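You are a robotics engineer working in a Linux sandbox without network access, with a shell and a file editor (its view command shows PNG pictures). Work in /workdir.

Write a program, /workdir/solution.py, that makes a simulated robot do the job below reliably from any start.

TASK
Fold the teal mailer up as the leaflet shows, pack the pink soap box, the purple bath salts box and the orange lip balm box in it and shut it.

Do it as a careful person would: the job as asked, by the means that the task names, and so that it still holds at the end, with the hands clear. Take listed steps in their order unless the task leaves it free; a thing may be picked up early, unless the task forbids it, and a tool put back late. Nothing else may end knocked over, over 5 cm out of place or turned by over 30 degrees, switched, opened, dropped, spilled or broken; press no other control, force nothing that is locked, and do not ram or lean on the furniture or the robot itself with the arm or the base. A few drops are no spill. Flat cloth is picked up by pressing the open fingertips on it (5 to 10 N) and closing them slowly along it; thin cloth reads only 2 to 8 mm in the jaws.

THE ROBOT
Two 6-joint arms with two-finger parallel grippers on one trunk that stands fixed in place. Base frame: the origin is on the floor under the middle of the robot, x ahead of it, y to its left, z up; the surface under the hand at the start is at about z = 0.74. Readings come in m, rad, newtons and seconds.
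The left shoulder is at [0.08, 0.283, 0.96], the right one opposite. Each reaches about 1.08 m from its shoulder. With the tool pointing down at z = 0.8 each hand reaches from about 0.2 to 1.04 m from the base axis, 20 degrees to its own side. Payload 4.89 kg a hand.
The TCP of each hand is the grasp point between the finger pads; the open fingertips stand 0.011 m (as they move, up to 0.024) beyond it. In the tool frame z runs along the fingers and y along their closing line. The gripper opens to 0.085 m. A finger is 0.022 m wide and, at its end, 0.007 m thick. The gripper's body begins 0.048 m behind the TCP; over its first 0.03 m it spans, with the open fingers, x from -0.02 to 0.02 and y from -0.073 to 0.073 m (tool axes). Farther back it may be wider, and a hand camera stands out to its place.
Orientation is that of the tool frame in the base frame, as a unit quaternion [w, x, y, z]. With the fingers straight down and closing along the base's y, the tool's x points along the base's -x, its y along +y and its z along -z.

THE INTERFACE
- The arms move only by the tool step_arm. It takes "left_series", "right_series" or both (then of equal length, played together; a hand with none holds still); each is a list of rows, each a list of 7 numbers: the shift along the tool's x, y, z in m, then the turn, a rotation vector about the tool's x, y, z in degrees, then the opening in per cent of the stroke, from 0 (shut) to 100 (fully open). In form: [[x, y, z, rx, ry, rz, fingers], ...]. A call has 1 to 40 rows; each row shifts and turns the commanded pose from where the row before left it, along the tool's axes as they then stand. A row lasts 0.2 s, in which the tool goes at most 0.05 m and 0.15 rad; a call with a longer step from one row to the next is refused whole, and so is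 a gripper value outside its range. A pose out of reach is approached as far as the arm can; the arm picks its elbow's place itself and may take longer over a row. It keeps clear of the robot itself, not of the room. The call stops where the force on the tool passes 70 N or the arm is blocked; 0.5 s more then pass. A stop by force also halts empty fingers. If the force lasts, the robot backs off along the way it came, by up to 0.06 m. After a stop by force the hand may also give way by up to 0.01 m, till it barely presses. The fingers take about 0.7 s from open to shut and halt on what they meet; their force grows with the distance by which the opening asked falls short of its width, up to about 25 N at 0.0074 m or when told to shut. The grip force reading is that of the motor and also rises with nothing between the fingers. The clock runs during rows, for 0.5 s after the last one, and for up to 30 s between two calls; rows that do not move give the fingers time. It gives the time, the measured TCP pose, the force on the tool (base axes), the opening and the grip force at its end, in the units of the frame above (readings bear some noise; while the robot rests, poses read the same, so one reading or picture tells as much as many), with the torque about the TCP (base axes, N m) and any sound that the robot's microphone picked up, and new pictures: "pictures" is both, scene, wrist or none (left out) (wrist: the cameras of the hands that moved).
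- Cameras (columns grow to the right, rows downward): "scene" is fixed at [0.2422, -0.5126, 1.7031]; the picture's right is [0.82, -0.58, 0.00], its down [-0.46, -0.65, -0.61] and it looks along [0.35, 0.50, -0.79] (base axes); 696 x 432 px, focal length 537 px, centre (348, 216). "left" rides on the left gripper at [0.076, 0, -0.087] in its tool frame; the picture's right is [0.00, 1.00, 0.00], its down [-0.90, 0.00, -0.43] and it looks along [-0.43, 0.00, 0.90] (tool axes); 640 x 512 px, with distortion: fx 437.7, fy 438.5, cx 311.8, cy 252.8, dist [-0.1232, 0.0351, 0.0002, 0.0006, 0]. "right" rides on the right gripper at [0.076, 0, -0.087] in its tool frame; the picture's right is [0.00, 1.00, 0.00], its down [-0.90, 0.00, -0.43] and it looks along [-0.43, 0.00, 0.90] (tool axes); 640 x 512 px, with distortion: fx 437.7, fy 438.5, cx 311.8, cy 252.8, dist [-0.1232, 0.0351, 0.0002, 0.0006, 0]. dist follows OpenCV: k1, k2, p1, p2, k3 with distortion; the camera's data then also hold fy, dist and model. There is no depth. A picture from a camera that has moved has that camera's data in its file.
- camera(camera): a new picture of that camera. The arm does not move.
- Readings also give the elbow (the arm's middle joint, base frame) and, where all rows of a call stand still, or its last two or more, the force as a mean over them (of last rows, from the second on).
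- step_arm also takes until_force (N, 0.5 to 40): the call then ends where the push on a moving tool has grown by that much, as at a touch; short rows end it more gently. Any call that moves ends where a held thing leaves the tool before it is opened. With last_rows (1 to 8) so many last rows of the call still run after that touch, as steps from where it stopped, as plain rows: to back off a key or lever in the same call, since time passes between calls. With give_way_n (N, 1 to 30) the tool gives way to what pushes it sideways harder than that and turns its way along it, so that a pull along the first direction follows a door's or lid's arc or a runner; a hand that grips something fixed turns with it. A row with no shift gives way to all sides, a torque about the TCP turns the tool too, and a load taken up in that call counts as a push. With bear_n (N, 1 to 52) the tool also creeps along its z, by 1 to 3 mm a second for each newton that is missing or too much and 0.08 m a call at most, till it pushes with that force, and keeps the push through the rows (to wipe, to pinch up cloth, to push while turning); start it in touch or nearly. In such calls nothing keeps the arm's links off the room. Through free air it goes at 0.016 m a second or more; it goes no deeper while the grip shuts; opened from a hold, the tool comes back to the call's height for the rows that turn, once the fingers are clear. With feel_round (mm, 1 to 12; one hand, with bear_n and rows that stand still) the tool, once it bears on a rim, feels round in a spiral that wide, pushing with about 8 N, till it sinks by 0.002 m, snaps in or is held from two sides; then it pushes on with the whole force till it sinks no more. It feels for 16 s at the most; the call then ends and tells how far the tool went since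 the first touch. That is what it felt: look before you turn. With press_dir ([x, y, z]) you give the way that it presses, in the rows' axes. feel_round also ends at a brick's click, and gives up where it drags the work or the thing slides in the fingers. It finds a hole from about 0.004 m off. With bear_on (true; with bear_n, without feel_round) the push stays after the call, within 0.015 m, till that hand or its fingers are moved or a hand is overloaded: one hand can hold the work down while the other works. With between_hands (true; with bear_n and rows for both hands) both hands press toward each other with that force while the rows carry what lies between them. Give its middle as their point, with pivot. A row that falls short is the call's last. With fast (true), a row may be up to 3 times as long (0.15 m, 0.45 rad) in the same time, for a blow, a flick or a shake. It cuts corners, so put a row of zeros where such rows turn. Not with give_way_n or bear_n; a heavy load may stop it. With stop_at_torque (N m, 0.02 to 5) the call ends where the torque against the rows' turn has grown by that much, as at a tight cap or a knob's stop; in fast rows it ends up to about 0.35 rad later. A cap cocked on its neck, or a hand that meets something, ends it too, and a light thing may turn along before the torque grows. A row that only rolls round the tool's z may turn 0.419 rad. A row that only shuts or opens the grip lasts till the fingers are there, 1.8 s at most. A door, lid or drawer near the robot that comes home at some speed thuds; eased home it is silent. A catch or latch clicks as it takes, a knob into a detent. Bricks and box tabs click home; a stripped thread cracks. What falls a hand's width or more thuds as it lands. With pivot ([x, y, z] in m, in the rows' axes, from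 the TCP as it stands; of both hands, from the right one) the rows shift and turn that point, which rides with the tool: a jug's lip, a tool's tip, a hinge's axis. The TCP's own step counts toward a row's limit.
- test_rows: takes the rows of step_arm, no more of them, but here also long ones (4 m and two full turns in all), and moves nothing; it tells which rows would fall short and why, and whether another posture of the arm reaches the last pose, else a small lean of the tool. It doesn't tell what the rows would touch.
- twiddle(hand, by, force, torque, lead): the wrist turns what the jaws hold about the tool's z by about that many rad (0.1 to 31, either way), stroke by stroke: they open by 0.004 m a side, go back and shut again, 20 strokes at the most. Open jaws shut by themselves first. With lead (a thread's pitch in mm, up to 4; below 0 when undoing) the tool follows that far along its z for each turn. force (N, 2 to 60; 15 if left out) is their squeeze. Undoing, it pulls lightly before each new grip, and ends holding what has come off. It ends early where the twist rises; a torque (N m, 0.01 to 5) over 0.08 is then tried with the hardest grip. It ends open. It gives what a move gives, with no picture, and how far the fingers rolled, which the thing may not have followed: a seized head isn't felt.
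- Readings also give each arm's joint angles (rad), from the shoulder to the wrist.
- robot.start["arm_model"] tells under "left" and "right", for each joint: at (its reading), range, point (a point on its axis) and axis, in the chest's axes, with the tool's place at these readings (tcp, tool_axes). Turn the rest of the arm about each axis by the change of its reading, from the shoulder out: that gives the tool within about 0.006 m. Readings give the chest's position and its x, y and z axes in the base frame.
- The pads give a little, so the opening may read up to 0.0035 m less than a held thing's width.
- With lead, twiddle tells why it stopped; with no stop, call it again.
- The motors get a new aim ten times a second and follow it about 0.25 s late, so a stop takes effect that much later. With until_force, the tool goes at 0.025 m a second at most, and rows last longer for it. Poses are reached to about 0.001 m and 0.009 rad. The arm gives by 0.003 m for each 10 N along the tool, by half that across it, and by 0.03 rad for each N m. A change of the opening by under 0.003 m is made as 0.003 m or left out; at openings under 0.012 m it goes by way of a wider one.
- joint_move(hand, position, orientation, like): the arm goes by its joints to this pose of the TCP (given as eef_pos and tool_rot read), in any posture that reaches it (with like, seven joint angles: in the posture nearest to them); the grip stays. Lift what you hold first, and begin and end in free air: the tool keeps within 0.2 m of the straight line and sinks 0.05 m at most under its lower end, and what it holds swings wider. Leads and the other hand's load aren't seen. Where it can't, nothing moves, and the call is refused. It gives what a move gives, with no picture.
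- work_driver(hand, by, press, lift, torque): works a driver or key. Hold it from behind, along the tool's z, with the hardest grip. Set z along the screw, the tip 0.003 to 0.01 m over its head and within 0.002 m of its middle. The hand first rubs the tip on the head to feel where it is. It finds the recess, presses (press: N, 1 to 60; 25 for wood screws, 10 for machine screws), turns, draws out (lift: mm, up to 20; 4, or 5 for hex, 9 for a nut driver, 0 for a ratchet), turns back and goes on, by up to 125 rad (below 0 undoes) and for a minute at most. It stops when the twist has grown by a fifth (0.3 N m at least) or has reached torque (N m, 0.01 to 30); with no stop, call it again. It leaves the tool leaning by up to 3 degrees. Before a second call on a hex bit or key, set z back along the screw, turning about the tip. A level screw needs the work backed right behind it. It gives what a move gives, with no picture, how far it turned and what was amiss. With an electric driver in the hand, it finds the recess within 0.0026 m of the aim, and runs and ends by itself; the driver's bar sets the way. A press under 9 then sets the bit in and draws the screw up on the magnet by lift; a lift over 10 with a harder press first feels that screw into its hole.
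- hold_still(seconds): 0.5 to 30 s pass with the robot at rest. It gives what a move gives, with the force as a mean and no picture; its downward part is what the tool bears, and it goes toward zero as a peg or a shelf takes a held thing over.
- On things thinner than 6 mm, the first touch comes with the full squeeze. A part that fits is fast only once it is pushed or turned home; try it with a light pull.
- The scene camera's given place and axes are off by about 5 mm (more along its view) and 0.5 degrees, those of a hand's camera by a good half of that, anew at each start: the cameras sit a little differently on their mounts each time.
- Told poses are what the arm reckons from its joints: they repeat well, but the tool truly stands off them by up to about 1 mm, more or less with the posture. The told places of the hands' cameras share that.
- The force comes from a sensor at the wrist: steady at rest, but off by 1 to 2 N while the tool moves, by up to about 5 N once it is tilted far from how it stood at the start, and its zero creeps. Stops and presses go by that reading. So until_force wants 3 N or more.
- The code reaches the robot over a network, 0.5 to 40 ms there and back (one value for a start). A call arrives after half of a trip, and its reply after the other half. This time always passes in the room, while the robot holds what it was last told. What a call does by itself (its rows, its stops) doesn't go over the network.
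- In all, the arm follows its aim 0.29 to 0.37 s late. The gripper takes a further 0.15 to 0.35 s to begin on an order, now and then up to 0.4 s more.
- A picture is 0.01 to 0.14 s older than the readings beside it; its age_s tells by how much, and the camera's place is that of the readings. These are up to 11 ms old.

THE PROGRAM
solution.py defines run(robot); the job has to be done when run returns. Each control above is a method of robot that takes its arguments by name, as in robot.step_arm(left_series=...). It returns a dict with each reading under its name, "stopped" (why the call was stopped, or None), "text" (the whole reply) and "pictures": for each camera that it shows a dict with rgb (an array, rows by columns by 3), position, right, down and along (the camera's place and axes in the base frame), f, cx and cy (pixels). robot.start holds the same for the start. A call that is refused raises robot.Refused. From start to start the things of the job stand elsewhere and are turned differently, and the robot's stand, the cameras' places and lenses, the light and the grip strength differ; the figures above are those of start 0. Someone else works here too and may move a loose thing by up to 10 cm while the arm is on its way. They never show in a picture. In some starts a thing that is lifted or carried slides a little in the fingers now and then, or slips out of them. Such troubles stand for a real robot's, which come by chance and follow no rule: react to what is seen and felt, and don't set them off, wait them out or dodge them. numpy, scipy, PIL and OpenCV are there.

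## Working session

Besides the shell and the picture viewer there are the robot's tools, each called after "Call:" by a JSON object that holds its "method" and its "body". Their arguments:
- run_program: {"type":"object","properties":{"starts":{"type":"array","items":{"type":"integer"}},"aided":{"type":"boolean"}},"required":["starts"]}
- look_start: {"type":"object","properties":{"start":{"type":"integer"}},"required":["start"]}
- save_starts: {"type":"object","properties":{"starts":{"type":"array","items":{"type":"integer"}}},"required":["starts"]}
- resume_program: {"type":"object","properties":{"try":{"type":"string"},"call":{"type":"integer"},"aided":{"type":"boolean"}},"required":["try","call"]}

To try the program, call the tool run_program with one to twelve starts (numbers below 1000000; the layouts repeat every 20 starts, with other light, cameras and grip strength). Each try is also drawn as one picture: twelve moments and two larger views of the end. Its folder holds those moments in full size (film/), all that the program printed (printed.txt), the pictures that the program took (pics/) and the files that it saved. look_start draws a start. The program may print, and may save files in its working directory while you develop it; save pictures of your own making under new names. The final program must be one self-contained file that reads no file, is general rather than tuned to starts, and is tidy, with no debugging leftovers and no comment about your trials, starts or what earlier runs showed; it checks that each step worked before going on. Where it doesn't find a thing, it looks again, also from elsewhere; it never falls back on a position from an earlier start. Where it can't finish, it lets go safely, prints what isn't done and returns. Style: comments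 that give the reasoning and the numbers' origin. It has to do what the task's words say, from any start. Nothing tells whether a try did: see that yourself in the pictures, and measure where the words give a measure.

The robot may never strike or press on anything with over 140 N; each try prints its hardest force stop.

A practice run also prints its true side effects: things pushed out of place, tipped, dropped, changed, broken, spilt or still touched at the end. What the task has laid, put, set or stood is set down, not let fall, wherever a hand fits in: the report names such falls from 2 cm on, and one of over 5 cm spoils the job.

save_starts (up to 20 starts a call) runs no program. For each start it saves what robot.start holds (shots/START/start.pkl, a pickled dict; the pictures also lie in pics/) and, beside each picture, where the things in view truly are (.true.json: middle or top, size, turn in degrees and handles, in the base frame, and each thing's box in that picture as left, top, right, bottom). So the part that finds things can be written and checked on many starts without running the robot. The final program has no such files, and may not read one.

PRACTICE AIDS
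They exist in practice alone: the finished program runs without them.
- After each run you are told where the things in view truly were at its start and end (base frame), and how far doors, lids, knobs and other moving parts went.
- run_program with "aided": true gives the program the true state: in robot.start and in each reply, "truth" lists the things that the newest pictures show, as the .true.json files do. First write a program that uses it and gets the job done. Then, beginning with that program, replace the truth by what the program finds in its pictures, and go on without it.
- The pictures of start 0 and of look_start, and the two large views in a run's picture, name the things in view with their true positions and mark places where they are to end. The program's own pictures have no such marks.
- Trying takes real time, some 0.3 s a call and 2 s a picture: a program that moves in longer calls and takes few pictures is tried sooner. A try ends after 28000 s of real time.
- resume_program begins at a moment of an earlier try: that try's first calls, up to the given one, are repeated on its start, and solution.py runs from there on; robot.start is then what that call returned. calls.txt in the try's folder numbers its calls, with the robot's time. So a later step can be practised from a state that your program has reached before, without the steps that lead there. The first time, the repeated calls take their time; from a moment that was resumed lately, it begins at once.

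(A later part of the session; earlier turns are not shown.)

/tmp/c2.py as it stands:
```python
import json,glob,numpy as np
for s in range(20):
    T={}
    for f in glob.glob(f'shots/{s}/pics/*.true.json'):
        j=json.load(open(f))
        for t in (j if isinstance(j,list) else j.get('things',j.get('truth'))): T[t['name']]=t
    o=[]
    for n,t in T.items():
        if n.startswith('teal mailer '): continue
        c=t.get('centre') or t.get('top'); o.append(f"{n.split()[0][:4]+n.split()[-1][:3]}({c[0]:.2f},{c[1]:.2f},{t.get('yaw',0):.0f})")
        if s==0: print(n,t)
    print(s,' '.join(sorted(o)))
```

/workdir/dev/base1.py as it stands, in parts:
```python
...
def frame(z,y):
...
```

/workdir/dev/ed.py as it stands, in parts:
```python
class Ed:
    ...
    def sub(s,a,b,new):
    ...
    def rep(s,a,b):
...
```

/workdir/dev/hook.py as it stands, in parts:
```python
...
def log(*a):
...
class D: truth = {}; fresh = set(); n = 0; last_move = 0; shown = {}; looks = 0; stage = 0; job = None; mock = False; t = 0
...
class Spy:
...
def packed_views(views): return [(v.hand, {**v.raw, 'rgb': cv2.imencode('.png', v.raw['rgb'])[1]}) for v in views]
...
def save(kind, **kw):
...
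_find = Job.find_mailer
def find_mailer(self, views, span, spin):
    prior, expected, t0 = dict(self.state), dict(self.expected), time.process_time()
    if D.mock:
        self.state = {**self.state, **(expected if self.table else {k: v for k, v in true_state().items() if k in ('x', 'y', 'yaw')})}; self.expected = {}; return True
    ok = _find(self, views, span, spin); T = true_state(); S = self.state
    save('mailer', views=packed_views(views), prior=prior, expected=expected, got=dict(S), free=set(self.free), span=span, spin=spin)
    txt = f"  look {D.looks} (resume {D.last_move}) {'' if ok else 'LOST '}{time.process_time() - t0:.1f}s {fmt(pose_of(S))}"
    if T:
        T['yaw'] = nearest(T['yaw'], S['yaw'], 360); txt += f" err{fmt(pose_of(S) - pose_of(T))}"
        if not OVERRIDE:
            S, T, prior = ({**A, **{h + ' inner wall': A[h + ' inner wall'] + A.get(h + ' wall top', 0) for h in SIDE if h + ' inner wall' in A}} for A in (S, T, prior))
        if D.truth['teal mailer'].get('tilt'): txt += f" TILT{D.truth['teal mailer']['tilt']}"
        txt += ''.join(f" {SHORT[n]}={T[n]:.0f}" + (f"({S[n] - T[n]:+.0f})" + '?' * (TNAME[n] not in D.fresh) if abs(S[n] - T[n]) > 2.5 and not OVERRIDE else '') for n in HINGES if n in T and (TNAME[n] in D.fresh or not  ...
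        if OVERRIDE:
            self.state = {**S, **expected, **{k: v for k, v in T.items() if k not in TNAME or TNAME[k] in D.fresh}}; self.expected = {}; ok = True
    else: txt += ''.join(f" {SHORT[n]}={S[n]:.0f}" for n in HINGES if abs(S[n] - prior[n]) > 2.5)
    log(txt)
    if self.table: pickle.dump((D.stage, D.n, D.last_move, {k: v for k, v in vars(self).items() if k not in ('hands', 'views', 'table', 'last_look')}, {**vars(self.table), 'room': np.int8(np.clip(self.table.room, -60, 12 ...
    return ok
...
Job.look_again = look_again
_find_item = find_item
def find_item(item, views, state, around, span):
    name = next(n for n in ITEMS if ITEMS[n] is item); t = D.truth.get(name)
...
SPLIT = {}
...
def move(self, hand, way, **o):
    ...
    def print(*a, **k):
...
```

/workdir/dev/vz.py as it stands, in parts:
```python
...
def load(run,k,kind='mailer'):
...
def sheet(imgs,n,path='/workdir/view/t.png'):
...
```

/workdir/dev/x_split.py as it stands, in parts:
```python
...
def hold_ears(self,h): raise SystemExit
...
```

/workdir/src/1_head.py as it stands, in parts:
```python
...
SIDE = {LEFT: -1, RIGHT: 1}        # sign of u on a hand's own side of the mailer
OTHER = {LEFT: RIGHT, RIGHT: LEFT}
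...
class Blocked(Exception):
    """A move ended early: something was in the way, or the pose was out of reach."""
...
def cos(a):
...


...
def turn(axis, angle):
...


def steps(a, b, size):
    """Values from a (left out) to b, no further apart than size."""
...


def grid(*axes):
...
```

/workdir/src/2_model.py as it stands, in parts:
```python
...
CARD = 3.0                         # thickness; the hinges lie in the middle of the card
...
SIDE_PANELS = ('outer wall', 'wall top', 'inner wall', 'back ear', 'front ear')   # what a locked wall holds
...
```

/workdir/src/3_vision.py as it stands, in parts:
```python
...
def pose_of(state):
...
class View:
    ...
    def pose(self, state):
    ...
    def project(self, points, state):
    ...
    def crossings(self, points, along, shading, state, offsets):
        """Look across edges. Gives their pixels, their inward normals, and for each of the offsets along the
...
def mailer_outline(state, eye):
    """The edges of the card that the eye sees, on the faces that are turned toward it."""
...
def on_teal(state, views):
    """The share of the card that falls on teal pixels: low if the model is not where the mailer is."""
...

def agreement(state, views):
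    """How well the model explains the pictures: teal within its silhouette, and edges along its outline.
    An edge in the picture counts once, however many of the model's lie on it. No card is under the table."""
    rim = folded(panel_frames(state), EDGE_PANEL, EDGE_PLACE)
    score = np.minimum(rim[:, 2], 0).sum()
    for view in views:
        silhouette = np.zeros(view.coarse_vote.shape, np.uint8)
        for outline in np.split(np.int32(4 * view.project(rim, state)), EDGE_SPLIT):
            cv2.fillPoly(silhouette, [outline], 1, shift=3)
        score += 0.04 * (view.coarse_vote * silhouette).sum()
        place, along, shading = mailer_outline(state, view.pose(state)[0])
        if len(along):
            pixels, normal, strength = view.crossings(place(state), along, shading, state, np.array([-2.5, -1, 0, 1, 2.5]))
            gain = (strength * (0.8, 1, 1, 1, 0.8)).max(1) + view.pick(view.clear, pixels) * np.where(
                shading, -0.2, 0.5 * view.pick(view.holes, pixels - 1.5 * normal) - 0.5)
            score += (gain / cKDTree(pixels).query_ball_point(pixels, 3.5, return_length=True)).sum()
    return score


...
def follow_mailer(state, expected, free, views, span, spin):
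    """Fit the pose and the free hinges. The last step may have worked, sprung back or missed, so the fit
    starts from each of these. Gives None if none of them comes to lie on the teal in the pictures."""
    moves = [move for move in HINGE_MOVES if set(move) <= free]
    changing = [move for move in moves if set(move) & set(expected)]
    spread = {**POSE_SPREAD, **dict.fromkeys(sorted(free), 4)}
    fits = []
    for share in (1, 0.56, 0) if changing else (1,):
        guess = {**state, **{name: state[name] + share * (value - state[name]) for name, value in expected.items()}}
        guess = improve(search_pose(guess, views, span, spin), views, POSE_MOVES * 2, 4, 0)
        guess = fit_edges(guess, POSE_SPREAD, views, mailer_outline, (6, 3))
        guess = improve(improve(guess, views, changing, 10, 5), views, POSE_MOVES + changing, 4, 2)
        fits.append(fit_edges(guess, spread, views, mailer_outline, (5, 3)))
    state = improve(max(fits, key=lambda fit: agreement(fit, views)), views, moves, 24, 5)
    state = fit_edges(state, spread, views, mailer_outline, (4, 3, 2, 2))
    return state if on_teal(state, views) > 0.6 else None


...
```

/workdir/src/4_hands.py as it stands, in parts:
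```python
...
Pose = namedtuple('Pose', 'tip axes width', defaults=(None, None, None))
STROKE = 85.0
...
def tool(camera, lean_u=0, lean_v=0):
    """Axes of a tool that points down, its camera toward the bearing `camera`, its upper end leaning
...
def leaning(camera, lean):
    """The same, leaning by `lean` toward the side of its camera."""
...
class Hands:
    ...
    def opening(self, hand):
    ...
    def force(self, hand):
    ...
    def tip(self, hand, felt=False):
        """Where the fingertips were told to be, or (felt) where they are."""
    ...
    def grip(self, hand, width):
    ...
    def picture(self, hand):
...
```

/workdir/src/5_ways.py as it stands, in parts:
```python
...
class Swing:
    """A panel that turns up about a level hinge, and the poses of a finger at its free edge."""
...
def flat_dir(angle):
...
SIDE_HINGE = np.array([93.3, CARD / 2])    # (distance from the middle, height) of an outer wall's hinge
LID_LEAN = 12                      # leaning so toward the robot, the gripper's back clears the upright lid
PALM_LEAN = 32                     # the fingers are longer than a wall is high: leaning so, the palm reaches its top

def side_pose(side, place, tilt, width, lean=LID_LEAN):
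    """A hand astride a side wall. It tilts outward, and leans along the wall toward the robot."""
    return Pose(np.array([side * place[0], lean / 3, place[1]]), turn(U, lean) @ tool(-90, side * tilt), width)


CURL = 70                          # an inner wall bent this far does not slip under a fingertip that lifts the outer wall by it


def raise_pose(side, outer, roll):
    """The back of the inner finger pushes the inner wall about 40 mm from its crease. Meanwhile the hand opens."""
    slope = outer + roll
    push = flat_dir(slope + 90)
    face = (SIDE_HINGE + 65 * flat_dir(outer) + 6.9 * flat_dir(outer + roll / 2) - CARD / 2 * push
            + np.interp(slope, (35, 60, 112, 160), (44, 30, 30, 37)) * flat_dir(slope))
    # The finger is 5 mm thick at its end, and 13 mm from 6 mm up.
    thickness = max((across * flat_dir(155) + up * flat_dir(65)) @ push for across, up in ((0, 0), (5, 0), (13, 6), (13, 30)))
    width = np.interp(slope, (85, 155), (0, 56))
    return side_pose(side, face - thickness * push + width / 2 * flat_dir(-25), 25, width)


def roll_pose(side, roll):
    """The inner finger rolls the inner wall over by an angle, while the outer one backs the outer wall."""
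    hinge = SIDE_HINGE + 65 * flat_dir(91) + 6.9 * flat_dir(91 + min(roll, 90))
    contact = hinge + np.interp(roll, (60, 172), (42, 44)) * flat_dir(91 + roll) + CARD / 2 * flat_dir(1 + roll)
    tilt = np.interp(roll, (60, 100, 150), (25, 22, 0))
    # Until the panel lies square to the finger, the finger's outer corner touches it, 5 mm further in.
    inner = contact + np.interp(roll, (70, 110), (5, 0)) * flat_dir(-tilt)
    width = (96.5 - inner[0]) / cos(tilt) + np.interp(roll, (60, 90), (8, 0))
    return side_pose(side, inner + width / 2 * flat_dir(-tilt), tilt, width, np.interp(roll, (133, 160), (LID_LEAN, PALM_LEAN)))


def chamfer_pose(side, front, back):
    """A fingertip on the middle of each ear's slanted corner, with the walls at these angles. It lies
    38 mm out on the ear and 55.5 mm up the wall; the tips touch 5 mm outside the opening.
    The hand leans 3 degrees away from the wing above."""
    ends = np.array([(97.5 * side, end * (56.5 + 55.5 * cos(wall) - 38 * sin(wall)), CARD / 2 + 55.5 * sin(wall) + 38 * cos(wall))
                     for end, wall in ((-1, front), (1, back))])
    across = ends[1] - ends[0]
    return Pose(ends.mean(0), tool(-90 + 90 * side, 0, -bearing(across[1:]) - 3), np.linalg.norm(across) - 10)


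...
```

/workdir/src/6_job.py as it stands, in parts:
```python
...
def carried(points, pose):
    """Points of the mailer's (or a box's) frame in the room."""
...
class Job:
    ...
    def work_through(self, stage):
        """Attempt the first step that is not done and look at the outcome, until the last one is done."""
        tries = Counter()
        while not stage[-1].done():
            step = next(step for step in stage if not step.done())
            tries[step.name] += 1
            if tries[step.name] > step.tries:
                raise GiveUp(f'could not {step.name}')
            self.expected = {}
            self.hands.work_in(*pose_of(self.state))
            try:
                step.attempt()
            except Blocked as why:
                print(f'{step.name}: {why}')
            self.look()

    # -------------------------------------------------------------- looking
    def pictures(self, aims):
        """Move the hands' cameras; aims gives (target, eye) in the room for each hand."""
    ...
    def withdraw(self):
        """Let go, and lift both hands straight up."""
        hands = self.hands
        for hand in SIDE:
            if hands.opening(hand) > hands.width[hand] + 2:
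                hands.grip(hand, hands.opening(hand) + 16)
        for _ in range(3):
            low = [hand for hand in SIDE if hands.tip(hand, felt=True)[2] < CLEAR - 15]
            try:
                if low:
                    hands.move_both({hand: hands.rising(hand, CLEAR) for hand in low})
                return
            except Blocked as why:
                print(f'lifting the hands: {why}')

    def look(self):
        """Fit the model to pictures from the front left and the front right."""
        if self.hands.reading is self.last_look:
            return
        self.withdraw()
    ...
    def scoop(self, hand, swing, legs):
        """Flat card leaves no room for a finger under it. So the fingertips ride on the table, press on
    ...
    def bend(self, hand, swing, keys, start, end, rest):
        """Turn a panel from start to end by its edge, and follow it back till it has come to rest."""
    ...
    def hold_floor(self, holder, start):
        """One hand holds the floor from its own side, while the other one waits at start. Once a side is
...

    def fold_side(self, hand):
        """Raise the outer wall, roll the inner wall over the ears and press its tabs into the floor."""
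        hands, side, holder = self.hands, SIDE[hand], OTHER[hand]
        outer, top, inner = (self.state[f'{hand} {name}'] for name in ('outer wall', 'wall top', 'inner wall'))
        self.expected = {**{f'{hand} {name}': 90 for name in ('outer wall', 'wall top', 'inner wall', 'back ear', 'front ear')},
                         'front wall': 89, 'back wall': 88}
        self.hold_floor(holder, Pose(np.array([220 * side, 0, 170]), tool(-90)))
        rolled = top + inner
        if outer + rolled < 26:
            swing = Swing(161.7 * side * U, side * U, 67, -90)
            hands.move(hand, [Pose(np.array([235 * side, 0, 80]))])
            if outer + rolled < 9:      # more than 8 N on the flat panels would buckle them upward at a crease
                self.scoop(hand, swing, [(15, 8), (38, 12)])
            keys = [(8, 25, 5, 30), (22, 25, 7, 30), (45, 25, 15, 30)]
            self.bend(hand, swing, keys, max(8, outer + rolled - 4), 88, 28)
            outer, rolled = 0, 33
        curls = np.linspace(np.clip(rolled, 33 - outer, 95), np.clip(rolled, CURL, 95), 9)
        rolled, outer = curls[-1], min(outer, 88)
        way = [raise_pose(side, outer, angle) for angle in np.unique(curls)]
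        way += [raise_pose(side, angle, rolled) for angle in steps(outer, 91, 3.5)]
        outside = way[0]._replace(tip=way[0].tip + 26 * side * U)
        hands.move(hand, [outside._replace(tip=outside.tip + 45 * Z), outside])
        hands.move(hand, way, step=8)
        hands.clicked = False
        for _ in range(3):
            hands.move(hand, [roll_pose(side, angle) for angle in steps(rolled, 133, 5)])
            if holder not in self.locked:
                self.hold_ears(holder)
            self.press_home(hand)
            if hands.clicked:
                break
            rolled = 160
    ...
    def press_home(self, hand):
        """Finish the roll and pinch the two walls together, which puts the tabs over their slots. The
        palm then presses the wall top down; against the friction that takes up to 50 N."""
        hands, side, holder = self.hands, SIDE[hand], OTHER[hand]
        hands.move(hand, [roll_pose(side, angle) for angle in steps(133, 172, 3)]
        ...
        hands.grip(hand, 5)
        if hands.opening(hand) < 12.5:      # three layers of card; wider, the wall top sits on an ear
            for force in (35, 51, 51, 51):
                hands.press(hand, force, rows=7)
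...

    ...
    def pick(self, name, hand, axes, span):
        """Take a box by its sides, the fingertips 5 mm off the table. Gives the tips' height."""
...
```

```bash
cd /workdir && cat dev/ed.py && cat > /tmp/e.py <<'E'
exec(open('dev/ed.py').read())
e=Ed(5)
e.sub('def side_pose(', 'def chamfer_pose(', '''def side_pose(side, place, tilt, width, lean=LID_LEAN):
    """A hand astride a side wall. It tilts outward, and leans along the wall toward the robot."""
    return Pose(np.array([side * place[0], lean / 3, place[1]]), turn(V, side * tilt) @ leaning(-90, lean), width)


def on_inner_wall(outer, roll, distance):
    """A place at a distance from the inner wall's crease, which lies beyond the 6.9 mm of the wall top."""
    return SIDE_HINGE + 65 * flat_dir(outer) + 6.9 * flat_dir(outer + roll / 2) + distance * flat_dir(outer + roll)


def pinch_pose(side, outer, slope, width, distance=45):
    """The inner wall, at a slope to the table, lies between the fingers."""
    return side_pose(side, on_inner_wall(outer, slope - outer, distance), min(90 - slope, 25), width)


def backing_pose(side, outer, gap=0):
    """The outer finger of the open hand pushes the outer wall, 12 mm under its top."""
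    end = SIDE_HINGE + 65 * flat_dir(outer) - CARD / 2 * flat_dir(outer + 90) - 12 * flat_dir(max(outer, 65))
    return side_pose(side, end + (STROKE / 2 - gap) * flat_dir(155), 25, STROKE)


CURL = 70                          # an inner wall bent this far does not slip under a fingertip that lifts the outer wall by it
RAISED = 85                        # a stiff inner crease takes the outer wall some degrees further than the finger's way


def raise_pose(side, outer, roll):
    """The back of the inner finger pushes the inner wall about 35 mm from its crease. Meanwhile the hand opens."""
    slope = outer + roll
    push = flat_dir(slope + 90)
    face = on_inner_wall(outer, roll, np.interp(slope, (35, 60, 100, 145), (44, 30, 30, 41))) - CARD / 2 * push
    # The finger is 5 mm thick at its end, and 13 mm from 6 mm up.
    thickness = max((across * flat_dir(155) + up * flat_dir(65)) @ push for across, up in ((0, 0), (5, 0), (13, 6), (13, 30)))
    width = np.interp(slope, (85, 155), (0, 70))
    return side_pose(side, face - thickness * push + width / 2 * flat_dir(-25), 25, width)


def roll_pose(side, roll):
    """The inner finger rolls the inner wall over by an angle, while the outer one closes in on the outer wall."""
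    outer = np.interp(roll, (80, 120), (RAISED, 91))
    hinge = SIDE_HINGE + 65 * flat_dir(outer) + 6.9 * flat_dir(outer + min(roll, 90))
    contact = hinge + np.interp(roll, (60, 172), (42, 44)) * flat_dir(outer + roll) - CARD / 2 * flat_dir(outer + roll + 90)
    tilt = np.interp(roll, (60, 100, 150), (25, 22, 0))
    # Until the panel lies square to the finger, the finger's outer corner touches it, 5 mm further in.
    inner = contact + np.interp(roll, (70, 110), (5, 0)) * flat_dir(-tilt)
    width = (np.interp(roll, (80, 120), (116, 96.5)) - inner[0]) / cos(tilt)
    return side_pose(side, inner + width / 2 * flat_dir(-tilt), tilt, width, np.interp(roll, (133, 160), (LID_LEAN, PALM_LEAN)))


''')
e=Ed(6)
e.sub('    def fold_side(', '        hands.clicked = False', '''    def lift_outer_wall(self, hand, outer, rolled):
        """An inner crease that has been bent far is too soft to lift the outer wall by a push.
        Pinched between the fingers, the inner wall takes the outer one along all the same."""
        hands, side, slope = self.hands, SIDE[hand], max(outer + rolled, 65)
        above = pinch_pose(side, outer, outer + rolled, 40, 80)
        hands.move(hand, [above._replace(tip=above.tip + 30 * Z), above, pinch_pose(side, outer, outer + rolled, 40),
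                          pinch_pose(side, outer, slope, 14)], step=15)
        hands.grip(hand, 0)
        hands.move(hand, [pinch_pose(side, angle, np.interp(angle, (outer, 60), (slope, 98)), 0) for angle in steps(outer, 88, 4)])
        hands.move(hand, [pinch_pose(side, angle, 98, 0) for angle in steps(88, 50, 8)])
        hands.grip(hand, 30)
        hands.move(hand, [pinch_pose(side, 50, 98, 30, 85), Pose(np.array([190 * side, 0, 140]), width=0)])

    def raise_side(self, hand, outer, rolled):
        """Stand the outer wall up, with the inner finger on the inner wall. Gives that one's angle."""
        hands, side = self.hands, SIDE[hand]
        if outer + rolled < 24:
            swing = Swing(161.7 * side * U, side * U, 67, -90)
            hands.move(hand, [Pose(np.array([235 * side, 0, 80]))])
            if outer + rolled < 9:      # more than 8 N on the flat panels would buckle them upward at a crease
                self.scoop(hand, swing, [(15, 8), (38, 12)])
            keys = [(8, 25, 5, 30), (22, 25, 7, 30), (45, 25, 15, 30)]
            self.bend(hand, swing, keys, max(8, outer + rolled - 4), 76, 22)
            outer, rolled = 0, 28
        elif outer < 30 and rolled > 42:
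            self.lift_outer_wall(hand, outer, rolled)
            outer = 48
        if rolled > 82:                 # it has been rolled before, and swings under the inner finger by itself
            outside = backing_pose(side, outer, 9)
            way, rolled = [backing_pose(side, angle) for angle in steps(outer, 91, 3.5)], 115
        else:
            outer, curls = min(outer, RAISED - 3), np.linspace(max(rolled, 28 - outer), max(rolled + 18, CURL), 9)
            way, rolled = [raise_pose(side, outer, angle) for angle in curls], curls[-1]
            way += [raise_pose(side, angle, rolled) for angle in steps(outer, RAISED, 3.5)]
            outside = way[0]._replace(tip=way[0].tip + 26 * side * U)
        hands.move(hand, [outside._replace(tip=outside.tip + 70 * Z), outside])
        hands.move(hand, way, step=8)
        # Where the outer wall lay, the table has to show now.
        view, spots = hands.picture(hand), grid(side * np.arange(125, 146, 5), np.arange(-45, -14, 10), [CARD])
        if view.pick(view.vote, view.project(carried(spots, pose_of(self.state)), self.state)).mean() > 0.5:
            self.expected = {hand + ' inner wall': 50}
            raise Blocked('the outer wall has stayed down')
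        return rolled

    def fold_side(self, hand):
        """Raise the outer wall, roll the inner wall over the ears and press its tabs into the floor."""
        hands, side, holder = self.hands, SIDE[hand], OTHER[hand]
        outer, top, inner = (self.state[f'{hand} {name}'] for name in SIDE_PANELS[:3])
        self.expected = {**{f'{hand} {name}': 90 for name in SIDE_PANELS}, 'front wall': 89, 'back wall': 88}
        self.hold_floor(holder, Pose(np.array([220 * side, 0, 170]), tool(-90)))
        rolled = self.raise_side(hand, outer, top + inner)
''')
e.rep('''        if hands.opening(hand) < 12.5:      # three layers of card; wider, the wall top sits on an ear
''','''        if 7.5 < hands.opening(hand) < 12.5:    # three layers of card; wider, the wall top sits on an ear
''')
e.rep('''        for hand in SIDE:
            if hands.opening(hand) > hands.width[hand] + 2:
                hands.grip(hand, hands.opening(hand) + 16)
''','''        for hand in SIDE:           # fingers that press on the card are spread a little too, but hold nothing
            pressing = hands.width[hand] > 20 and hands.force(hand)[2] > 15
            if hands.opening(hand) > hands.width[hand] + 2 and not pressing:
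                hands.grip(hand, hands.opening(hand) + 16)
''')
e=Ed(3)
e.rep('''def agreement(state, views):''','''def on_edges(state, views):
    """The share of the model's outline that falls on edges: low if the mailer has tipped over."""
    hits = []
    for view in views:
        place, along, shading = mailer_outline(state, view.pose(state)[0])
        if len(along):
            pixels, _, strength = view.crossings(place(state), along, shading, state, np.arange(-2.0, 3))
            hits += list(strength.max(1)[view.pick(view.clear, pixels)] > 0.4)
    return sum(hits) / max(len(hits), 60)


def agreement(state, views):''')
e.rep("if on_teal(state, views) > 0.6 else None","if on_teal(state, views) > 0.6 and on_edges(state, views) > 0.3 else None")
e.rep("Gives None if none of them comes to lie on the teal in the pictures.","Gives None if none of them comes to lie on the mailer in the pictures.")
E
python /tmp/e.py; cat > /tmp/p.py <<'E'
exec(open('/workdir/dev/vz.py').read())
def show(p):
    y=p.axes[:,1]*np.sign(p.axes[0,1]); a,b=p.tip-y*p.width/2,p.tip+y*p.width/2
    return f"in({a[0]:.0f},{a[2]:.0f}) out({b[0]:.0f},{b[2]:.0f}) w{p.width:.0f}"
for r in (28,40,55,70): print('curl',r,show(raise_pose(1,0,r)))
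for o in (15,30,45,60,75,85): print('raise',o,show(raise_pose(1,o,70)))
for r in (75,85,100,115,120,133,150,172): print('roll',r,show(roll_pose(1,r)))
for o in (50,70,91): print('back',o,show(backing_pose(1,o)))
E
python /tmp/p.py; grep "~ teal" runs/065_start*/moves.txt | wc -l; for s in 0 1 5 7 8 9 11 12 13; do grep -A1 "~ teal" runs/065_start$s/moves.txt | grep "^\[" | awk '{print $3}' ; done | sort | uniq -c; grep -n "look" runs/065_start2/log.txt | sed -n 10,20p | cut -c1-200; python dev/vt.py 065_start13:23-30 2>&1 | tail
```

```text
class Ed:
    def __init__(s,n): import glob; s.p=glob.glob(f'/workdir/src/{n}_*.py')[0] if isinstance(n,int) else n; s.s=open(s.p).read()
    def sub(s,a,b,new):
        assert s.s.count(a)==1,(s.s.count(a),a); i=s.s.index(a); j=s.s.index(b,i) if b else len(s.s); s.s=s.s[:i]+new+s.s[j:]; s.w()
    def rep(s,a,b):
        assert s.s.count(a)==1,(s.s.count(a),a); s.s=s.s.replace(a,b); s.w()
    def w(s): open(s.p,'w').write(s.s)
curl 28 in(218,-3) out(218,-3) w0
curl 40 in(213,10) out(213,10) w0
curl 55 in(199,20) out(199,20) w0
curl 70 in(187,29) out(187,29) w0
raise 15 in(175,52) out(175,52) w0
raise 30 in(156,71) out(169,65) w15
raise 45 in(131,87) out(158,74) w30
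raise 60 in(104,96) out(145,77) w45
raise 75 in(76,96) out(130,71) w60
raise 85 in(59,91) out(122,61) w70
roll 75 in(57,83) out(116,57) w64
roll 85 in(53,75) out(114,48) w66
roll 100 in(47,62) out(106,38) w64
roll 115 in(47,49) out(99,35) w54
roll 120 in(48,45) out(96,34) w50
roll 133 in(53,37) out(96,32) w44
roll 150 in(63,29) out(96,29) w34
roll 172 in(78,23) out(96,23) w18
back 50 in(54,75) out(131,39) w85
back 70 in(36,87) out(113,51) w85
back 91 in(17,90) out(94,55) w85
57
     26 drag:
      1 fold_side:
      2 press_home:
31:  look 15 (resume 155) 3.6s (548.8 38.5 -85.4) err(-0.2 0.5 -0.5) F=73 B=70(-3) lid=8(+4) RBe=80 RFe=82
34:  look 17 (resume 176) 4.0s (550.0 37.4 -85.6) err(1.0 0.4 -0.7) F=72 B=69 lid=8 LBe=80 LFe=83
37:  look 19 (resume 295) 6.8s (479.3 73.3 -61.8) err(1.3 0.3 0.2) F=79 B=58 lid=-1 Ro=0(+10)? Ri=51(-51) RBe=68 RFe=65
40:  look 20 (resume 306) 2.5s (548.0 35.6 -74.4) err(1.0 -0.4 -0.2) B=63 Ro=0(+11)? Ri=51(-49)?
43:  look 21 (resume 317) 2.7s (543.4 31.0 -84.1) err(2.4 1.0 -0.2) Ro=0(+10)? Ri=50(-48)
46:  look 23 (resume 334) 3.9s (541.2 30.8 -83.8) err(0.2 -0.2 0.0) F=73 Ro=0(-3)? Ri=50 RFe=85
49:  look 25 (resume 444) 6.7s (516.0 26.4 -84.9) err(0.0 -0.6 0.1) F=80 B=71 lid=-10 Ro=0(-3)? RBe=52 RFe=69
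52:  look 27 (resume 461) 4.6s (517.3 27.6 -85.1) err(2.3 0.6 -0.2) F=79 B=65 Ro=0(-3)? RBe=80
56:  look 29 (resume 564) 6.0s (474.4 -67.0 -116.1) err(-16.6 72.0 -96.2) TILT54 F=78(-34) B=60(+37) LBe=79(-84) Ro=0(+72)? Ri=51(+71)? RBe=63(+22) RFe=69(-39)
59:  look 30 (resume 575) 2.7s (550.7 46.1 -85.9) err(-28.3 86.1 -89.9) TILT61 F=72 B=64(-4) lid=-6(+67) flap=12(-31) LBe=79(-57) LFe=69(-53) Ro=-0(+73)? Ri=51(+72)? RBe=66(+20)? RFe=69(-40)
64:  look 32 (resume 588) 4.3s (554.3 61.6 -89.2) err(-25.7 93.6 -92.1) TILT66 B=69(-11) lid=-4(+66) flap=12(-31) LBe=79(-58) LFe=69(-51) Ro=-0(+72)? Ri=51(-6)? RBe=66(-3)? RFe=69(-9)
065_13:27 5.5s e(0 1 -0.4) LFe=76(+7)
065_13:29 3.3s e(-0 1 -0.3) LFe=76(+6)
4 looks; time mean 4.3 max 5.5
```

```bash
cd /workdir && cat > /tmp/e.py <<'E'
exec(open('dev/ed.py').read())
e=Ed(6)
e.rep("outer, rolled = 0, 28","outer, rolled = 0, 33")
e.rep("max(rolled, 28 - outer)","max(rolled, 33 - outer)")
e.rep('''            self.expected = {hand + ' inner wall': 50}
''','')
e.rep('''        self.expected = {**{f'{hand} {name}': 90 for name in SIDE_PANELS}, 'front wall': 89, 'back wall': 88}
        self.hold_floor(holder, Pose(np.array([220 * side, 0, 170]), tool(-90)))
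        rolled = self.raise_side(hand, outer, top + inner)
''','''        self.expected = {f'{hand} {name}': angle for name, angle in zip(SIDE_PANELS, (outer, top, max(inner, 45 - top)))}
        self.hold_floor(holder, Pose(np.array([220 * side, 0, 170]), tool(-90)))
        rolled = self.raise_side(hand, outer, top + inner)
        self.expected = {**{f'{hand} {name}': 90 for name in SIDE_PANELS}, 'front wall': 89, 'back wall': 88}
''')
E
python /tmp/e.py; for s in 0 1 5 7 8 9 11 12 13; do grep -A1 "~ teal" runs/065_start$s/moves.txt | grep "^\[.*drag" | sed -E 's/.*F\([^ ]+ [^ ]+ ([^)]+)\).*/\1/' | tr '\n' ' ' ; done; echo; for s in 0 1 2 5 7 8 9 11 12 13; do echo -n "$s: "; awk '/~ .* box/{l=$0;getline n; if (n ~ /pick:|step_aside|pictures/) print l}' runs/065_start$s/moves.txt | cut -c5-70 | tr '\n' ';'; echo; done
cat > /tmp/p.py <<'E'
exec(open('/workdir/dev/vz.py').read())
for k in (19,20,21):
    d=load('065_start2',k); P=d['prior']; P.update({'right outer wall':0,'right wall top':0,'right inner wall':0})
    S=follow_mailer(P,{'right outer wall':0,'right wall top':0,'right inner wall':45},d['free'],d['V'],130,45)
    print([round(S['right '+n]) for n in SIDE_PANELS], [round(d['T']['right '+n]) for n in SIDE_PANELS])
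E
python /tmp/p.py; cat dev/c2.py | head -30; cat dev/mockall
```

```text
15.8 18.4 18.6 17.7 14.4 19.5 15.5 17.8 15.9 17.7 12.7 14.7 3.8 15.4 16.1 15.0 18.6 15.5 15.4 16.5 17.7 16.8 20.4 18.5 2.5 9.5 
0: ~ orange lip balm box (-53.0 11.0 0.0) turn -3 tilt 0 call 28;
1: 
2: 
5: 
7: 
8: 
9: 
11: 
12: ~ pink soap box (35.0 -46.0 0.0) turn -1 tilt 0 call 335;
13: ~ orange lip balm box (69.0 -19.0 0.0) turn -1 tilt 0 call 28;
[-2, 13, 39, 68, 64] [0, 0, 50, 68, 65]
[-2, 3, 48, 68, 65] [0, 0, 50, 68, 65]
[-1, 3, 47, 67, 63] [0, 0, 50, 67, 65]
import sys; sys.path.insert(0,'/workdir/dev')
import glob, model as m
exec(''.join(open(f).read()+'\n' for f in sorted(glob.glob('/workdir/src/*.py'))))
def H(p): return (p.tip+p.axes[:,2]*(24.2-tip_length(p.width)),p.axes,p.width)
def clr(A,p,lim=8): return m.clearance(A,*H(p),lim)
#!/bin/bash
cd /workdir; (python3 dev/mock.py 0 1 2 3 4 5 6 7 8 9 > /tmp/a.txt 2>&1 &  python3 dev/mock.py 10 11 12 13 14 15 16 17 18 19 > /tmp/b.txt 2>&1; wait); cat /tmp/a.txt /tmp/b.txt | python3 -c "
import sys,re
ok=[]
for l in sys.stdin:
    m=re.match(r'(\d+) ok (\d+) (\d+) (\d+) .*?\(([\d.]+)\), (\d+)',l)
    if m:
        ok.append(f'{m[1]}:{m[3]}s/{int(m[4])-float(m[5])*1000:.0f}')
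        if len(ok)>1 or True: pend=globals().get('pend',[]); [print(m[1],x) for x in pend]; pend=[]
    elif '!!' in l or 'Error' in l or 'File' in l: print(' ^',l[:130].rstrip())
    else: globals().setdefault('pend',[]).append(l[:120].rstrip())
print(*ok); [print(x) for x in globals().get('pend',[])]"
```

```bash
cd /workdir && cat > /tmp/e.py <<'E'
exec(open('dev/ed.py').read())
e=Ed(6)
e.sub("        # Where the outer wall lay, the table has to show now.","            raise Blocked('the outer wall has stayed down')","""        if self.card_at(hand, grid(side * np.arange(125, 146, 5), np.arange(-45, -14, 10), [CARD])):
""")
e.rep('''    def find_mailer(self, views''','''    def card_at(self, hand, spots):
        """Whether a hand's camera sees card, and not the table, at these places of the mailer's frame."""
        view = self.hands.picture(hand)
        return view.pick(view.vote, view.project(carried(spots, pose_of(self.state)), self.state)).mean() > 0.5

    def find_mailer(self, views''')
e=Ed('/workdir/dev/hook.py')
e.rep('''_find_item = find_item
''','''_card_at = Job.card_at
def card_at(self, hand, spots):
    if D.mock: return False
    got = []; _p = self.hands.picture
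    self.hands.picture = lambda h: got.append(_p(h)) or got[-1]
    try: r = _card_at(self, hand, spots)
    finally: del self.hands.picture
    v = got[0]; px = v.project(carried(spots, pose_of(self.state)), self.state); save('card', views=packed_views(got), px=px)
    log(f'  card_at {D.looks} {v.pick(v.vote, px).mean():.2f}'); return r
Job.card_at = card_at
_find_item = find_item
''')
E
python /tmp/e.py; python dev/mock.py 2 4 9 2>&1 | tail -8 | cut -c1-200; grep -n "look" runs/065_start13/log.txt | tail -7 | cut -c1-200
cat > dev/x_t1.py <<'E'
# first attempt: roll to 172 without locking, to test the sprung-back path
_he=Job.hold_ears
class Once: n=0
_ph=Job.press_home
def press_home(self,h):
    Once.n+=1
    if Once.n>1: return _ph(self,h)
    self.hands.move(h,[roll_pose(SIDE[h],a) for a in steps(133,172,3)])
    raise Blocked('TEST')
Job.press_home=press_home
SPLIT['raise_side']=6; SPLIT['lift_outer_wall']=6
E
dev/mk resume=065_start13:23 extra=dev/x_t1.py stop=pack
```

```text
2 ok 41 63 650 {'y': (np.float64(0.507), 1, '')}
4 ok 42 64 590 {'y': (np.float64(0.562), 1, '')}
9 ok 41 64 590 {'y': (np.float64(0.547), 1, '')}
49:  look 27 (resume 433) 7.5s (433.5 46.4 -96.3) err(0.5 1.4 -0.4) F=79 LBe=61 LFe=76(+7) RFe=78
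52:  look 29 (resume 449) 4.4s (432.6 44.2 -96.2) err(-0.4 1.2 -0.3) LBe=80 LFe=76(+6)
55:  look 31 (resume 555) 6.1s (406.8 33.9 -97.1) err(0.8 0.9 -0.1) B=72 LFe=66 RBe=65 RFe=66
58:  look 32 (resume 566) 2.8s (451.4 21.5 -91.5) err(-0.6 1.5 -0.5)
61:  look 34 (resume 587) 4.4s (451.5 23.0 -91.5) err(0.5 1.0 -0.4) F=74 B=65 RBe=82 RFe=84
64:  look 36 (resume 692) 7.1s (464.8 27.3 -89.6) err(-0.2 1.3 -0.4) F=68 B=75 LBe=75 RBe=78
67:  look 38 (resume 794) 7.1s (469.2 34.7 -88.9) err(0.2 0.7 -0.7) F=63 RBe=82
resume 065_start13 call 312
```

```bash
cd /workdir && cat > dev/x_t1.py <<'E'
import sys
class Once: seen=set()
_ph=Job.press_home
def press_home(self,h):
    if (h,1) in Once.seen: return _ph(self,h)
    Once.seen.add((h,1))
    self.hands.move(h,[roll_pose(SIDE[h],a) for a in steps(133,172,3)])
    raise Blocked('TEST')
Job.press_home=press_home
_bend=Job.bend
def bend(self,h,swing,keys,start,end,rest):
    if sys._getframe(1).f_code.co_name!='raise_side': return _bend(self,h,swing,keys,start,end,rest)
    _bend(self,h,swing,[(8,25,5,30),(22,25,7,24),(45,25,15,16),(65,25,22,14),(105,-5,22,14)],start,105,45); raise Blocked('TEST')
Job.bend=bend
SPLIT['raise_side']=6; SPLIT['lift_outer_wall']=6; SPLIT['fold_side']=4
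E
dev/mk resume=065_start2:17 extra=dev/x_t1.py stop=pack
```

```text
resume 065_start2 call 176
```

Call:
{"method": "resume_program", "body": {"try": "065_start2", "call": 176, "aided": true}}

```text
start 2: the program ran to its end; ended at 644 s after 91 calls; force stops 0; side effects: gift right side is still touched; gift right inner is still touched; picture: runs/067_start2/film.png
truly, at the start (base frame, m): teal mailer middle [0.511, 0.193, 0.741], turned -93.0 degrees; pink soap box middle [0.622, 0.479, 0.75], turned 167.0 degrees; teal mailer inside top [0.515, 0.192, 0.743], turned -93.0 degrees; purple bath salts box middle [0.717, -0.006, 0.749], turned -40.0 degrees; orange lip balm box middle [0.665, -0.091, 0.749], turned 6.0 degrees; teal mailer left front ear middle [0.429, 0.312, 0.741], turned to -0.0 degrees (shut 90.0, open 0.0); teal mailer left outer wall middle [0.517, 0.318, 0.741], turned to -0.0 degrees (shut 90.0, open 0.0); teal mailer left wall top middle [0.519, 0.354, 0.741], turned to 0.0 degrees (shut 90.0, open 0.0); teal mailer left inner wall middle [0.52, 0.389, 0.741], turned to 0.0 degrees (shut 90.0, open 0.0); teal mailer front wall middle [0.422, 0.197, 0.741], turned to 0.0 degrees (shut 90.0, open 0.0); teal mailer left back ear middle [0.604, 0.303, 0.741], turned to 0.0 degrees (shut 90.0, open 0.0); teal mailer back wall middle [0.6, 0.188, 0.741], turned to -0.0 degrees (shut 90.0, open 0.0); teal mailer right inner wall middle [0.502, -0.004, 0.741], turned to 0.0 degrees (shut 90.0, open 0.0); teal mailer right wall top middle [0.503, 0.031, 0.741], turned to 0.0 degrees (shut 90.0, open 0.0); teal mailer left lid wing middle [0.692, 0.29, 0.741], turned to 0.0 degrees (shut 90.0, open 0.0); teal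 mailer right outer wall middle [0.505, 0.067, 0.741], turned to -0.0 degrees (shut 90.0, open 0.0)
truly, at the end (base frame, m): teal mailer middle [0.706, -0.001, 1.05], turned -74.0 degrees; pink soap box middle [0.622, 0.479, 0.75], turned 167.0 degrees; teal mailer inside top [0.709, 0.0, 1.049], turned -74.0 degrees; purple bath salts box middle [0.718, -0.202, 0.749], turned -40.0 degrees; orange lip balm box middle [0.665, -0.091, 0.749], turned 6.0 degrees; teal mailer right outer wall middle [0.751, -0.076, 1.098], turned to 88.9 degrees (shut 90.0, open 0.0); teal mailer right inner wall middle [0.752, -0.057, 1.098], turned to 111.4 degrees (shut 90.0, open 0.0); teal mailer right wall top middle [0.773, -0.061, 1.121], turned to 46.8 degrees (shut 90.0, open 0.0); teal mailer right front ear middle [0.725, -0.072, 1.121], turned to 89.3 degrees (shut 90.0, open 0.0); teal mailer front wall middle [0.682, 0.01, 1.113], turned to 83.8 degrees (shut 90.0, open 0.0); teal mailer right lid wing middle [0.864, -0.053, 1.108], turned to -0.9 degrees (shut 90.0, open 0.0); teal mailer lid middle [0.835, 0.045, 1.08], turned to -6.3 degrees (shut 90.0, open 0.0); teal mailer left lid wing middle [0.809, 0.142, 1.048], turned to -13.1 degrees (shut 90.0, open 0.0); teal mailer left front ear middle [0.676, 0.097, 1.072], turned to 82.3 degrees (shut 90.0, open 0.0); teal mailer left inner wall middle [0.652, 0.181, 0.998], turned to 0.4 degrees (shut 90.0, open 0.0); teal mailer left wall top middle [0.662, 0.149, 1.007], turned to 0.5 degrees (shut 90.0, open 0.0)
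truly, parts that move: teal mailer left front ear turns from 90 (shut) to 0 (open) degrees: -0 at the start, -0 to 84 on the way, 82.3 at the end; teal mailer left outer wall turns from 90 (shut) to 0 (open) degrees: -0 at the start, -0 to 0.4 on the way, 0.4 at the end; teal mailer left wall top turns from 90 (shut) to 0 (open) degrees: 0 at the start, 0 to 0.5 on the way, 0.5 at the end; teal mailer left inner wall turns from 90 (shut) to 0 (open) degrees: 0 at the start, 0 to 0.4 on the way, 0.4 at the end; teal mailer front wall turns from 90 (shut) to 0 (open) degrees: 0 at the start, 0 to 91.5 on the way, 83.8 at the end; teal mailer left back ear turns from 90 (shut) to 0 (open) degrees: 0 at the start, 0 to 81.8 on the way, 80.1 at the end; teal mailer back wall turns from 90 (shut) to 0 (open) degrees: -0 at the start, -0 to 91.5 on the way, 83.7 at the end; teal mailer right inner wall turns from 90 (shut) to 0 (open) degrees: 0 at the start, 0 to 125.5 on the way, 111.4 at the end
```

```bash
cd /workdir; cat runs/067_start2/log.txt | cut -c1-200
```

```text
  look 1 (resume 177) 1.9s (549.9 37.4 -85.7) err(0.9 0.4 -0.8)
table front 395 wall 590 places [[540.0, 110.0, -90.0], [510.0, 160.0, -90.0], [540.0, 30.0, -90.0]]
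== lock the right wall [179] 419s
  again 2 moved(-0.8 -0.3 0.4) err(0.2 0.1 -0.3)
  !! lock the right wall: TEST
  look 3 (resume 200) 4.7s (550.3 38.4 -85.5) err(2.3 0.4 -0.5) Ro=10 Ri=26
== lock the right wall [202] 473s
  again 4 moved(-1.6 0.5 0.5) err(0.7 0.9 -0.1)
  card_at 5 -1.00
  !! lock the right wall: TEST
  look 6 (resume 246) LOST 6.8s (548.7 38.9 -85.0) err(103.7 2.9 -22.2) TILT29 F=87(-15) B=87(-17) lid=-8(+15) Ro=90(-80) Ri=179(-154) RBe=90(-10) RFe=90(-9)
  look 7 (resume 255) LOST 23.6s (548.7 38.9 -85.0) err(-134.3 117.9 5.0) TILT37 F=86(-14) B=84(-15) lid=-7(+14) Ro=90(-80) Ri=180(-155) RBe=90(-10) RFe=90(-9)
  look 8 (resume 264) LOST 18.6s (548.7 38.9 -85.0) err(-183.3 17.9 5.0) TILT37 F=86(-14) B=84(-15) lid=-7(+14) Ro=90(-80) Ri=180(-155) RBe=90(-10) RFe=90(-9)
  !! Stopped: lost sight of the mailer. Not done: lock the right wall, lock the left wall, pack the purple bath salts box, pack the orange lip balm box, pack the pink soap box, fold the right wing in,
end [267] 644s
```

```bash
cd /workdir && sed -E 's/L\([^)]*\) F\([^)]*\) w[0-9.]* //' runs/067_start2/moves.txt | awk '/^\[(19[4-9]|2[0-4][0-9])\]/' | grep -v " hold:" | cut -c1-190; python - <<'E'
exec(open('/workdir/dev/vz.py').read())
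d=load('067_start2',5,'card'); im=d['raw'][0][1]['rgb'].copy()
for p in d['px']: cv2.circle(im,(int(p[0]),int(p[1])),2,(255,0,0),-1)
sheet([im],1)
E
```

```text
[194] 453s get_under: R(213.0 -0.9 11.3) F(3.0 -2.2 0.2) w30.9 | M(0 -0 0) 
[195] 460s bend: R(146.0 -0.1 47.5) F(5.1 0.4 2.7) w14.4 | M(0 -0 0) Ro=30 Rt=34 Ri=30 
[196] 464s bend: | M(-1 -0 0) 
[197] 467s bend: R(210.8 -0.4 93.0) F(0.2 -1.4 -0.9) w16.5 | M(-1 -0 0) Ro=10 Rt=14 Ri=12 
[198] 468s withdraw: R(211.5 -0.1 128.5) F(0.1 -1.4 -0.4) w16.5 | M(-1 -1 0) stopped in row 4 (left hand): the held thing left the tool; the commanded p
[199] 470s withdraw: R(211.6 -0.3 264.9) F(0.3 -1.5 -0.5) w16.5 | M(-1 -1 0) 
[200] 473s pictures: L(497.3 109.7 315.3) F(0.0 -1.5 0.9) R(497.4 -35.3 315.0) F(-0.3 -0.4 -0.6) |  
[203] 483s hold_floor: R(219.8 -0.4 169.8) F(-0.4 -0.6 -0.3) | M(0 -2 1) 
[210] 493s raise_side: R(240.7 1.9 19.4) F(0.7 -1.2 0.0) | M(1 -1 0) 
[211] 496s raise_side: R(189.8 3.8 38.8) F(1.9 -1.1 0.2) | M(1 -1 0) Ro=15 Rt=26 Ri=21 
[212] 498s raise_side: R(170.8 4.4 60.1) F(2.0 -1.6 -1.0) w5.7 | M(1 -1 0) Ro=32 
[213] 500s raise_side: R(150.1 4.1 77.7) F(1.8 -1.3 -0.4) w26.1 | M(1 -1 0) Ro=54 
[214] 502s raise_side: R(122.5 5.2 84.8) F(1.6 -1.0 -0.2) w46.8 | M(1 -1 0) Ro=75 Ri=20 RBe=83 RFe=84 
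[215] 504s raise_side: R(93.5 5.6 76.1) F(1.4 -2.0 0.8) w67.2 | M(1 0 0) Ro=92 Rt=30 Ri=23 RBe=97 RFe=96 
[216] 506s raise_side: R(90.6 4.2 76.1) F(1.8 -0.5 0.7) w70.5 | M(1 0 0) Ro=94 RBe=102 RFe=103 
[218] 507s fold_side: R(81.8 4.2 60.6) F(2.7 -0.3 2.2) w66.9 | M(1 0 0) Rt=49 Ri=36 RBe=110 RFe=110 
[219] 509s fold_side: R(75.3 4.2 48.9) F(0.7 0.8 2.9) w59.7 | M(1 0 0) Ro=96 Ri=59 
[220] 510s fold_side: R(72.7 4.4 46.5) F(-0.9 -1.7 15.4) w49.2 | M(1 0 0) Rt=34 Ri=86 RBe=108 
[221] 512s fold_side: R(74.6 4.1 37.4) F(0.2 -0.4 3.2) w44.4 | M(1 0 0) Ro=93 Rt=31 Ri=101 RBe=98 RFe=98 
[222] 514s hold_ears: | M(1 0 0) Rt=33 Ri=99 RBe=95 RFe=95 stopped in row 3 (left hand): the held thing left the tool; the commanded p
[223] 516s hold_ears: | M(1 -1 0) Ro=89 Rt=35 RBe=90 RFe=90 
[224] 518s hold_ears: | M(1 -1 0) F=78 
[225] 520s hold_ears: | M(1 -1 0) F=75 Ri=97 
[226] 523s hold_ears: | M(1 -1 0) 
[227] 528s hold_ears: | M(1 -1 0) 
[228] 531s hold_ears: | M(1 -1 0) F=86 
[229] 533s hold_ears: | M(1 -1 0) stopped in row 1 (left hand): the held thing left the tool; the commanded p
[230] 534s hold_ears: | M(1 -1 0) 
[231] 540s hold_ears: | M(1 -1 0) F=88 
[232] 546s hold_ears: | M(1 -1 0) 
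[233] 552s hold_ears: | M(1 -1 0) F=89 Rt=36 
[234] 557s hold_ears: | M(1 -1 0) 
[235] 559s hold_ears: | M(1 -1 0) F=92 
[236] 561s hold_ears: | M(1 -1 -0) B=91 
[237] 562s hold_ears: | M(1 -1 -0) 
[238] 564s hold_ears: | M(1 -1 -0) 
[239] 566s hold_ears: | M(1 -1 -0) 
[240] 567s hold_ears: | M(1 -1 -0) 
[241] 569s hold_ears: | M(1 -1 -0) 
[242] 570s hold_ears: | M(1 -1 -0) 
[243] 574s press_home: R(87.2 8.9 25.9) F(-0.3 -0.4 -0.1) w17.7 | M(1 0 -0) F=89 Rt=44 Ri=125 stopped in row 13 (right hand): the held thing left the tool; the commanded
[244] 575s press_home: R(87.1 10.7 23.6) F(0.7 -1.5 1.3) w18.0 | M(1 1 -0) 
[245] 577s withdraw: R(87.0 11.6 264.9) F(0.1 0.2 -2.0) w18.3 | M(6 -5 3) tilt17 F=87 Rt=42 
[246] 580s pictures: L(492.0 110.2 319.8) F(-15.3 1.6 10.9) R(501.1 -36.8 311.4) F(15.0 -2.5 -10.8) w15.6 |  B=87 lid=-8 Rt=57 Ri=122 
[249] 589s pictures: L(388.4 299.6 361.4) F(0.0 -0.7 -1.0) R(399.0 -177.6 356.8) F(-1.0 0.5 -0.6) w9.3 |  B=84 Rt=59 
```

View /workdir/view/t.png

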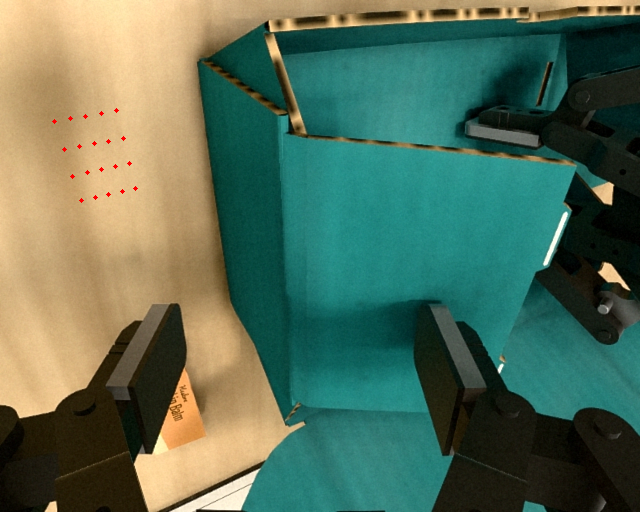

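```bash
cd /workdir && cat > /tmp/e.py <<'E'
exec(open('dev/ed.py').read())
e=Ed(6)
e.sub("        for _ in range(3):\n            hands.move(hand, [roll_pose","        self.look()\n        # A wall that is not held","""        try:
            for _ in range(3):
                hands.move(hand, [roll_pose(side, angle) for angle in steps(rolled, 133, 5)])
                if holder not in self.locked:
                    self.hold_ears(holder)
                self.press_home(hand)
                if hands.clicked:
                    break
                rolled = 160
        finally:                    # a wall that springs against both fingers would take the mailer up with them
            hands.grip(hand, STROKE)
            hands.move(hand, [side_pose(side, (side * hands.tip(hand)[0], height), 0, STROKE) for height in (60, 110)], step=12)
""")
E
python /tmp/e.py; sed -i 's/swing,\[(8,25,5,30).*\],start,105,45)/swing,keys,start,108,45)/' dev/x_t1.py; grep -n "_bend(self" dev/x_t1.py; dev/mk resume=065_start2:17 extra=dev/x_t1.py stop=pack
```

```text
12:    if sys._getframe(1).f_code.co_name!='raise_side': return _bend(self,h,swing,keys,start,end,rest)
13:    _bend(self,h,swing,keys,start,108,45); raise Blocked('TEST')
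resume 065_start2 call 176
```

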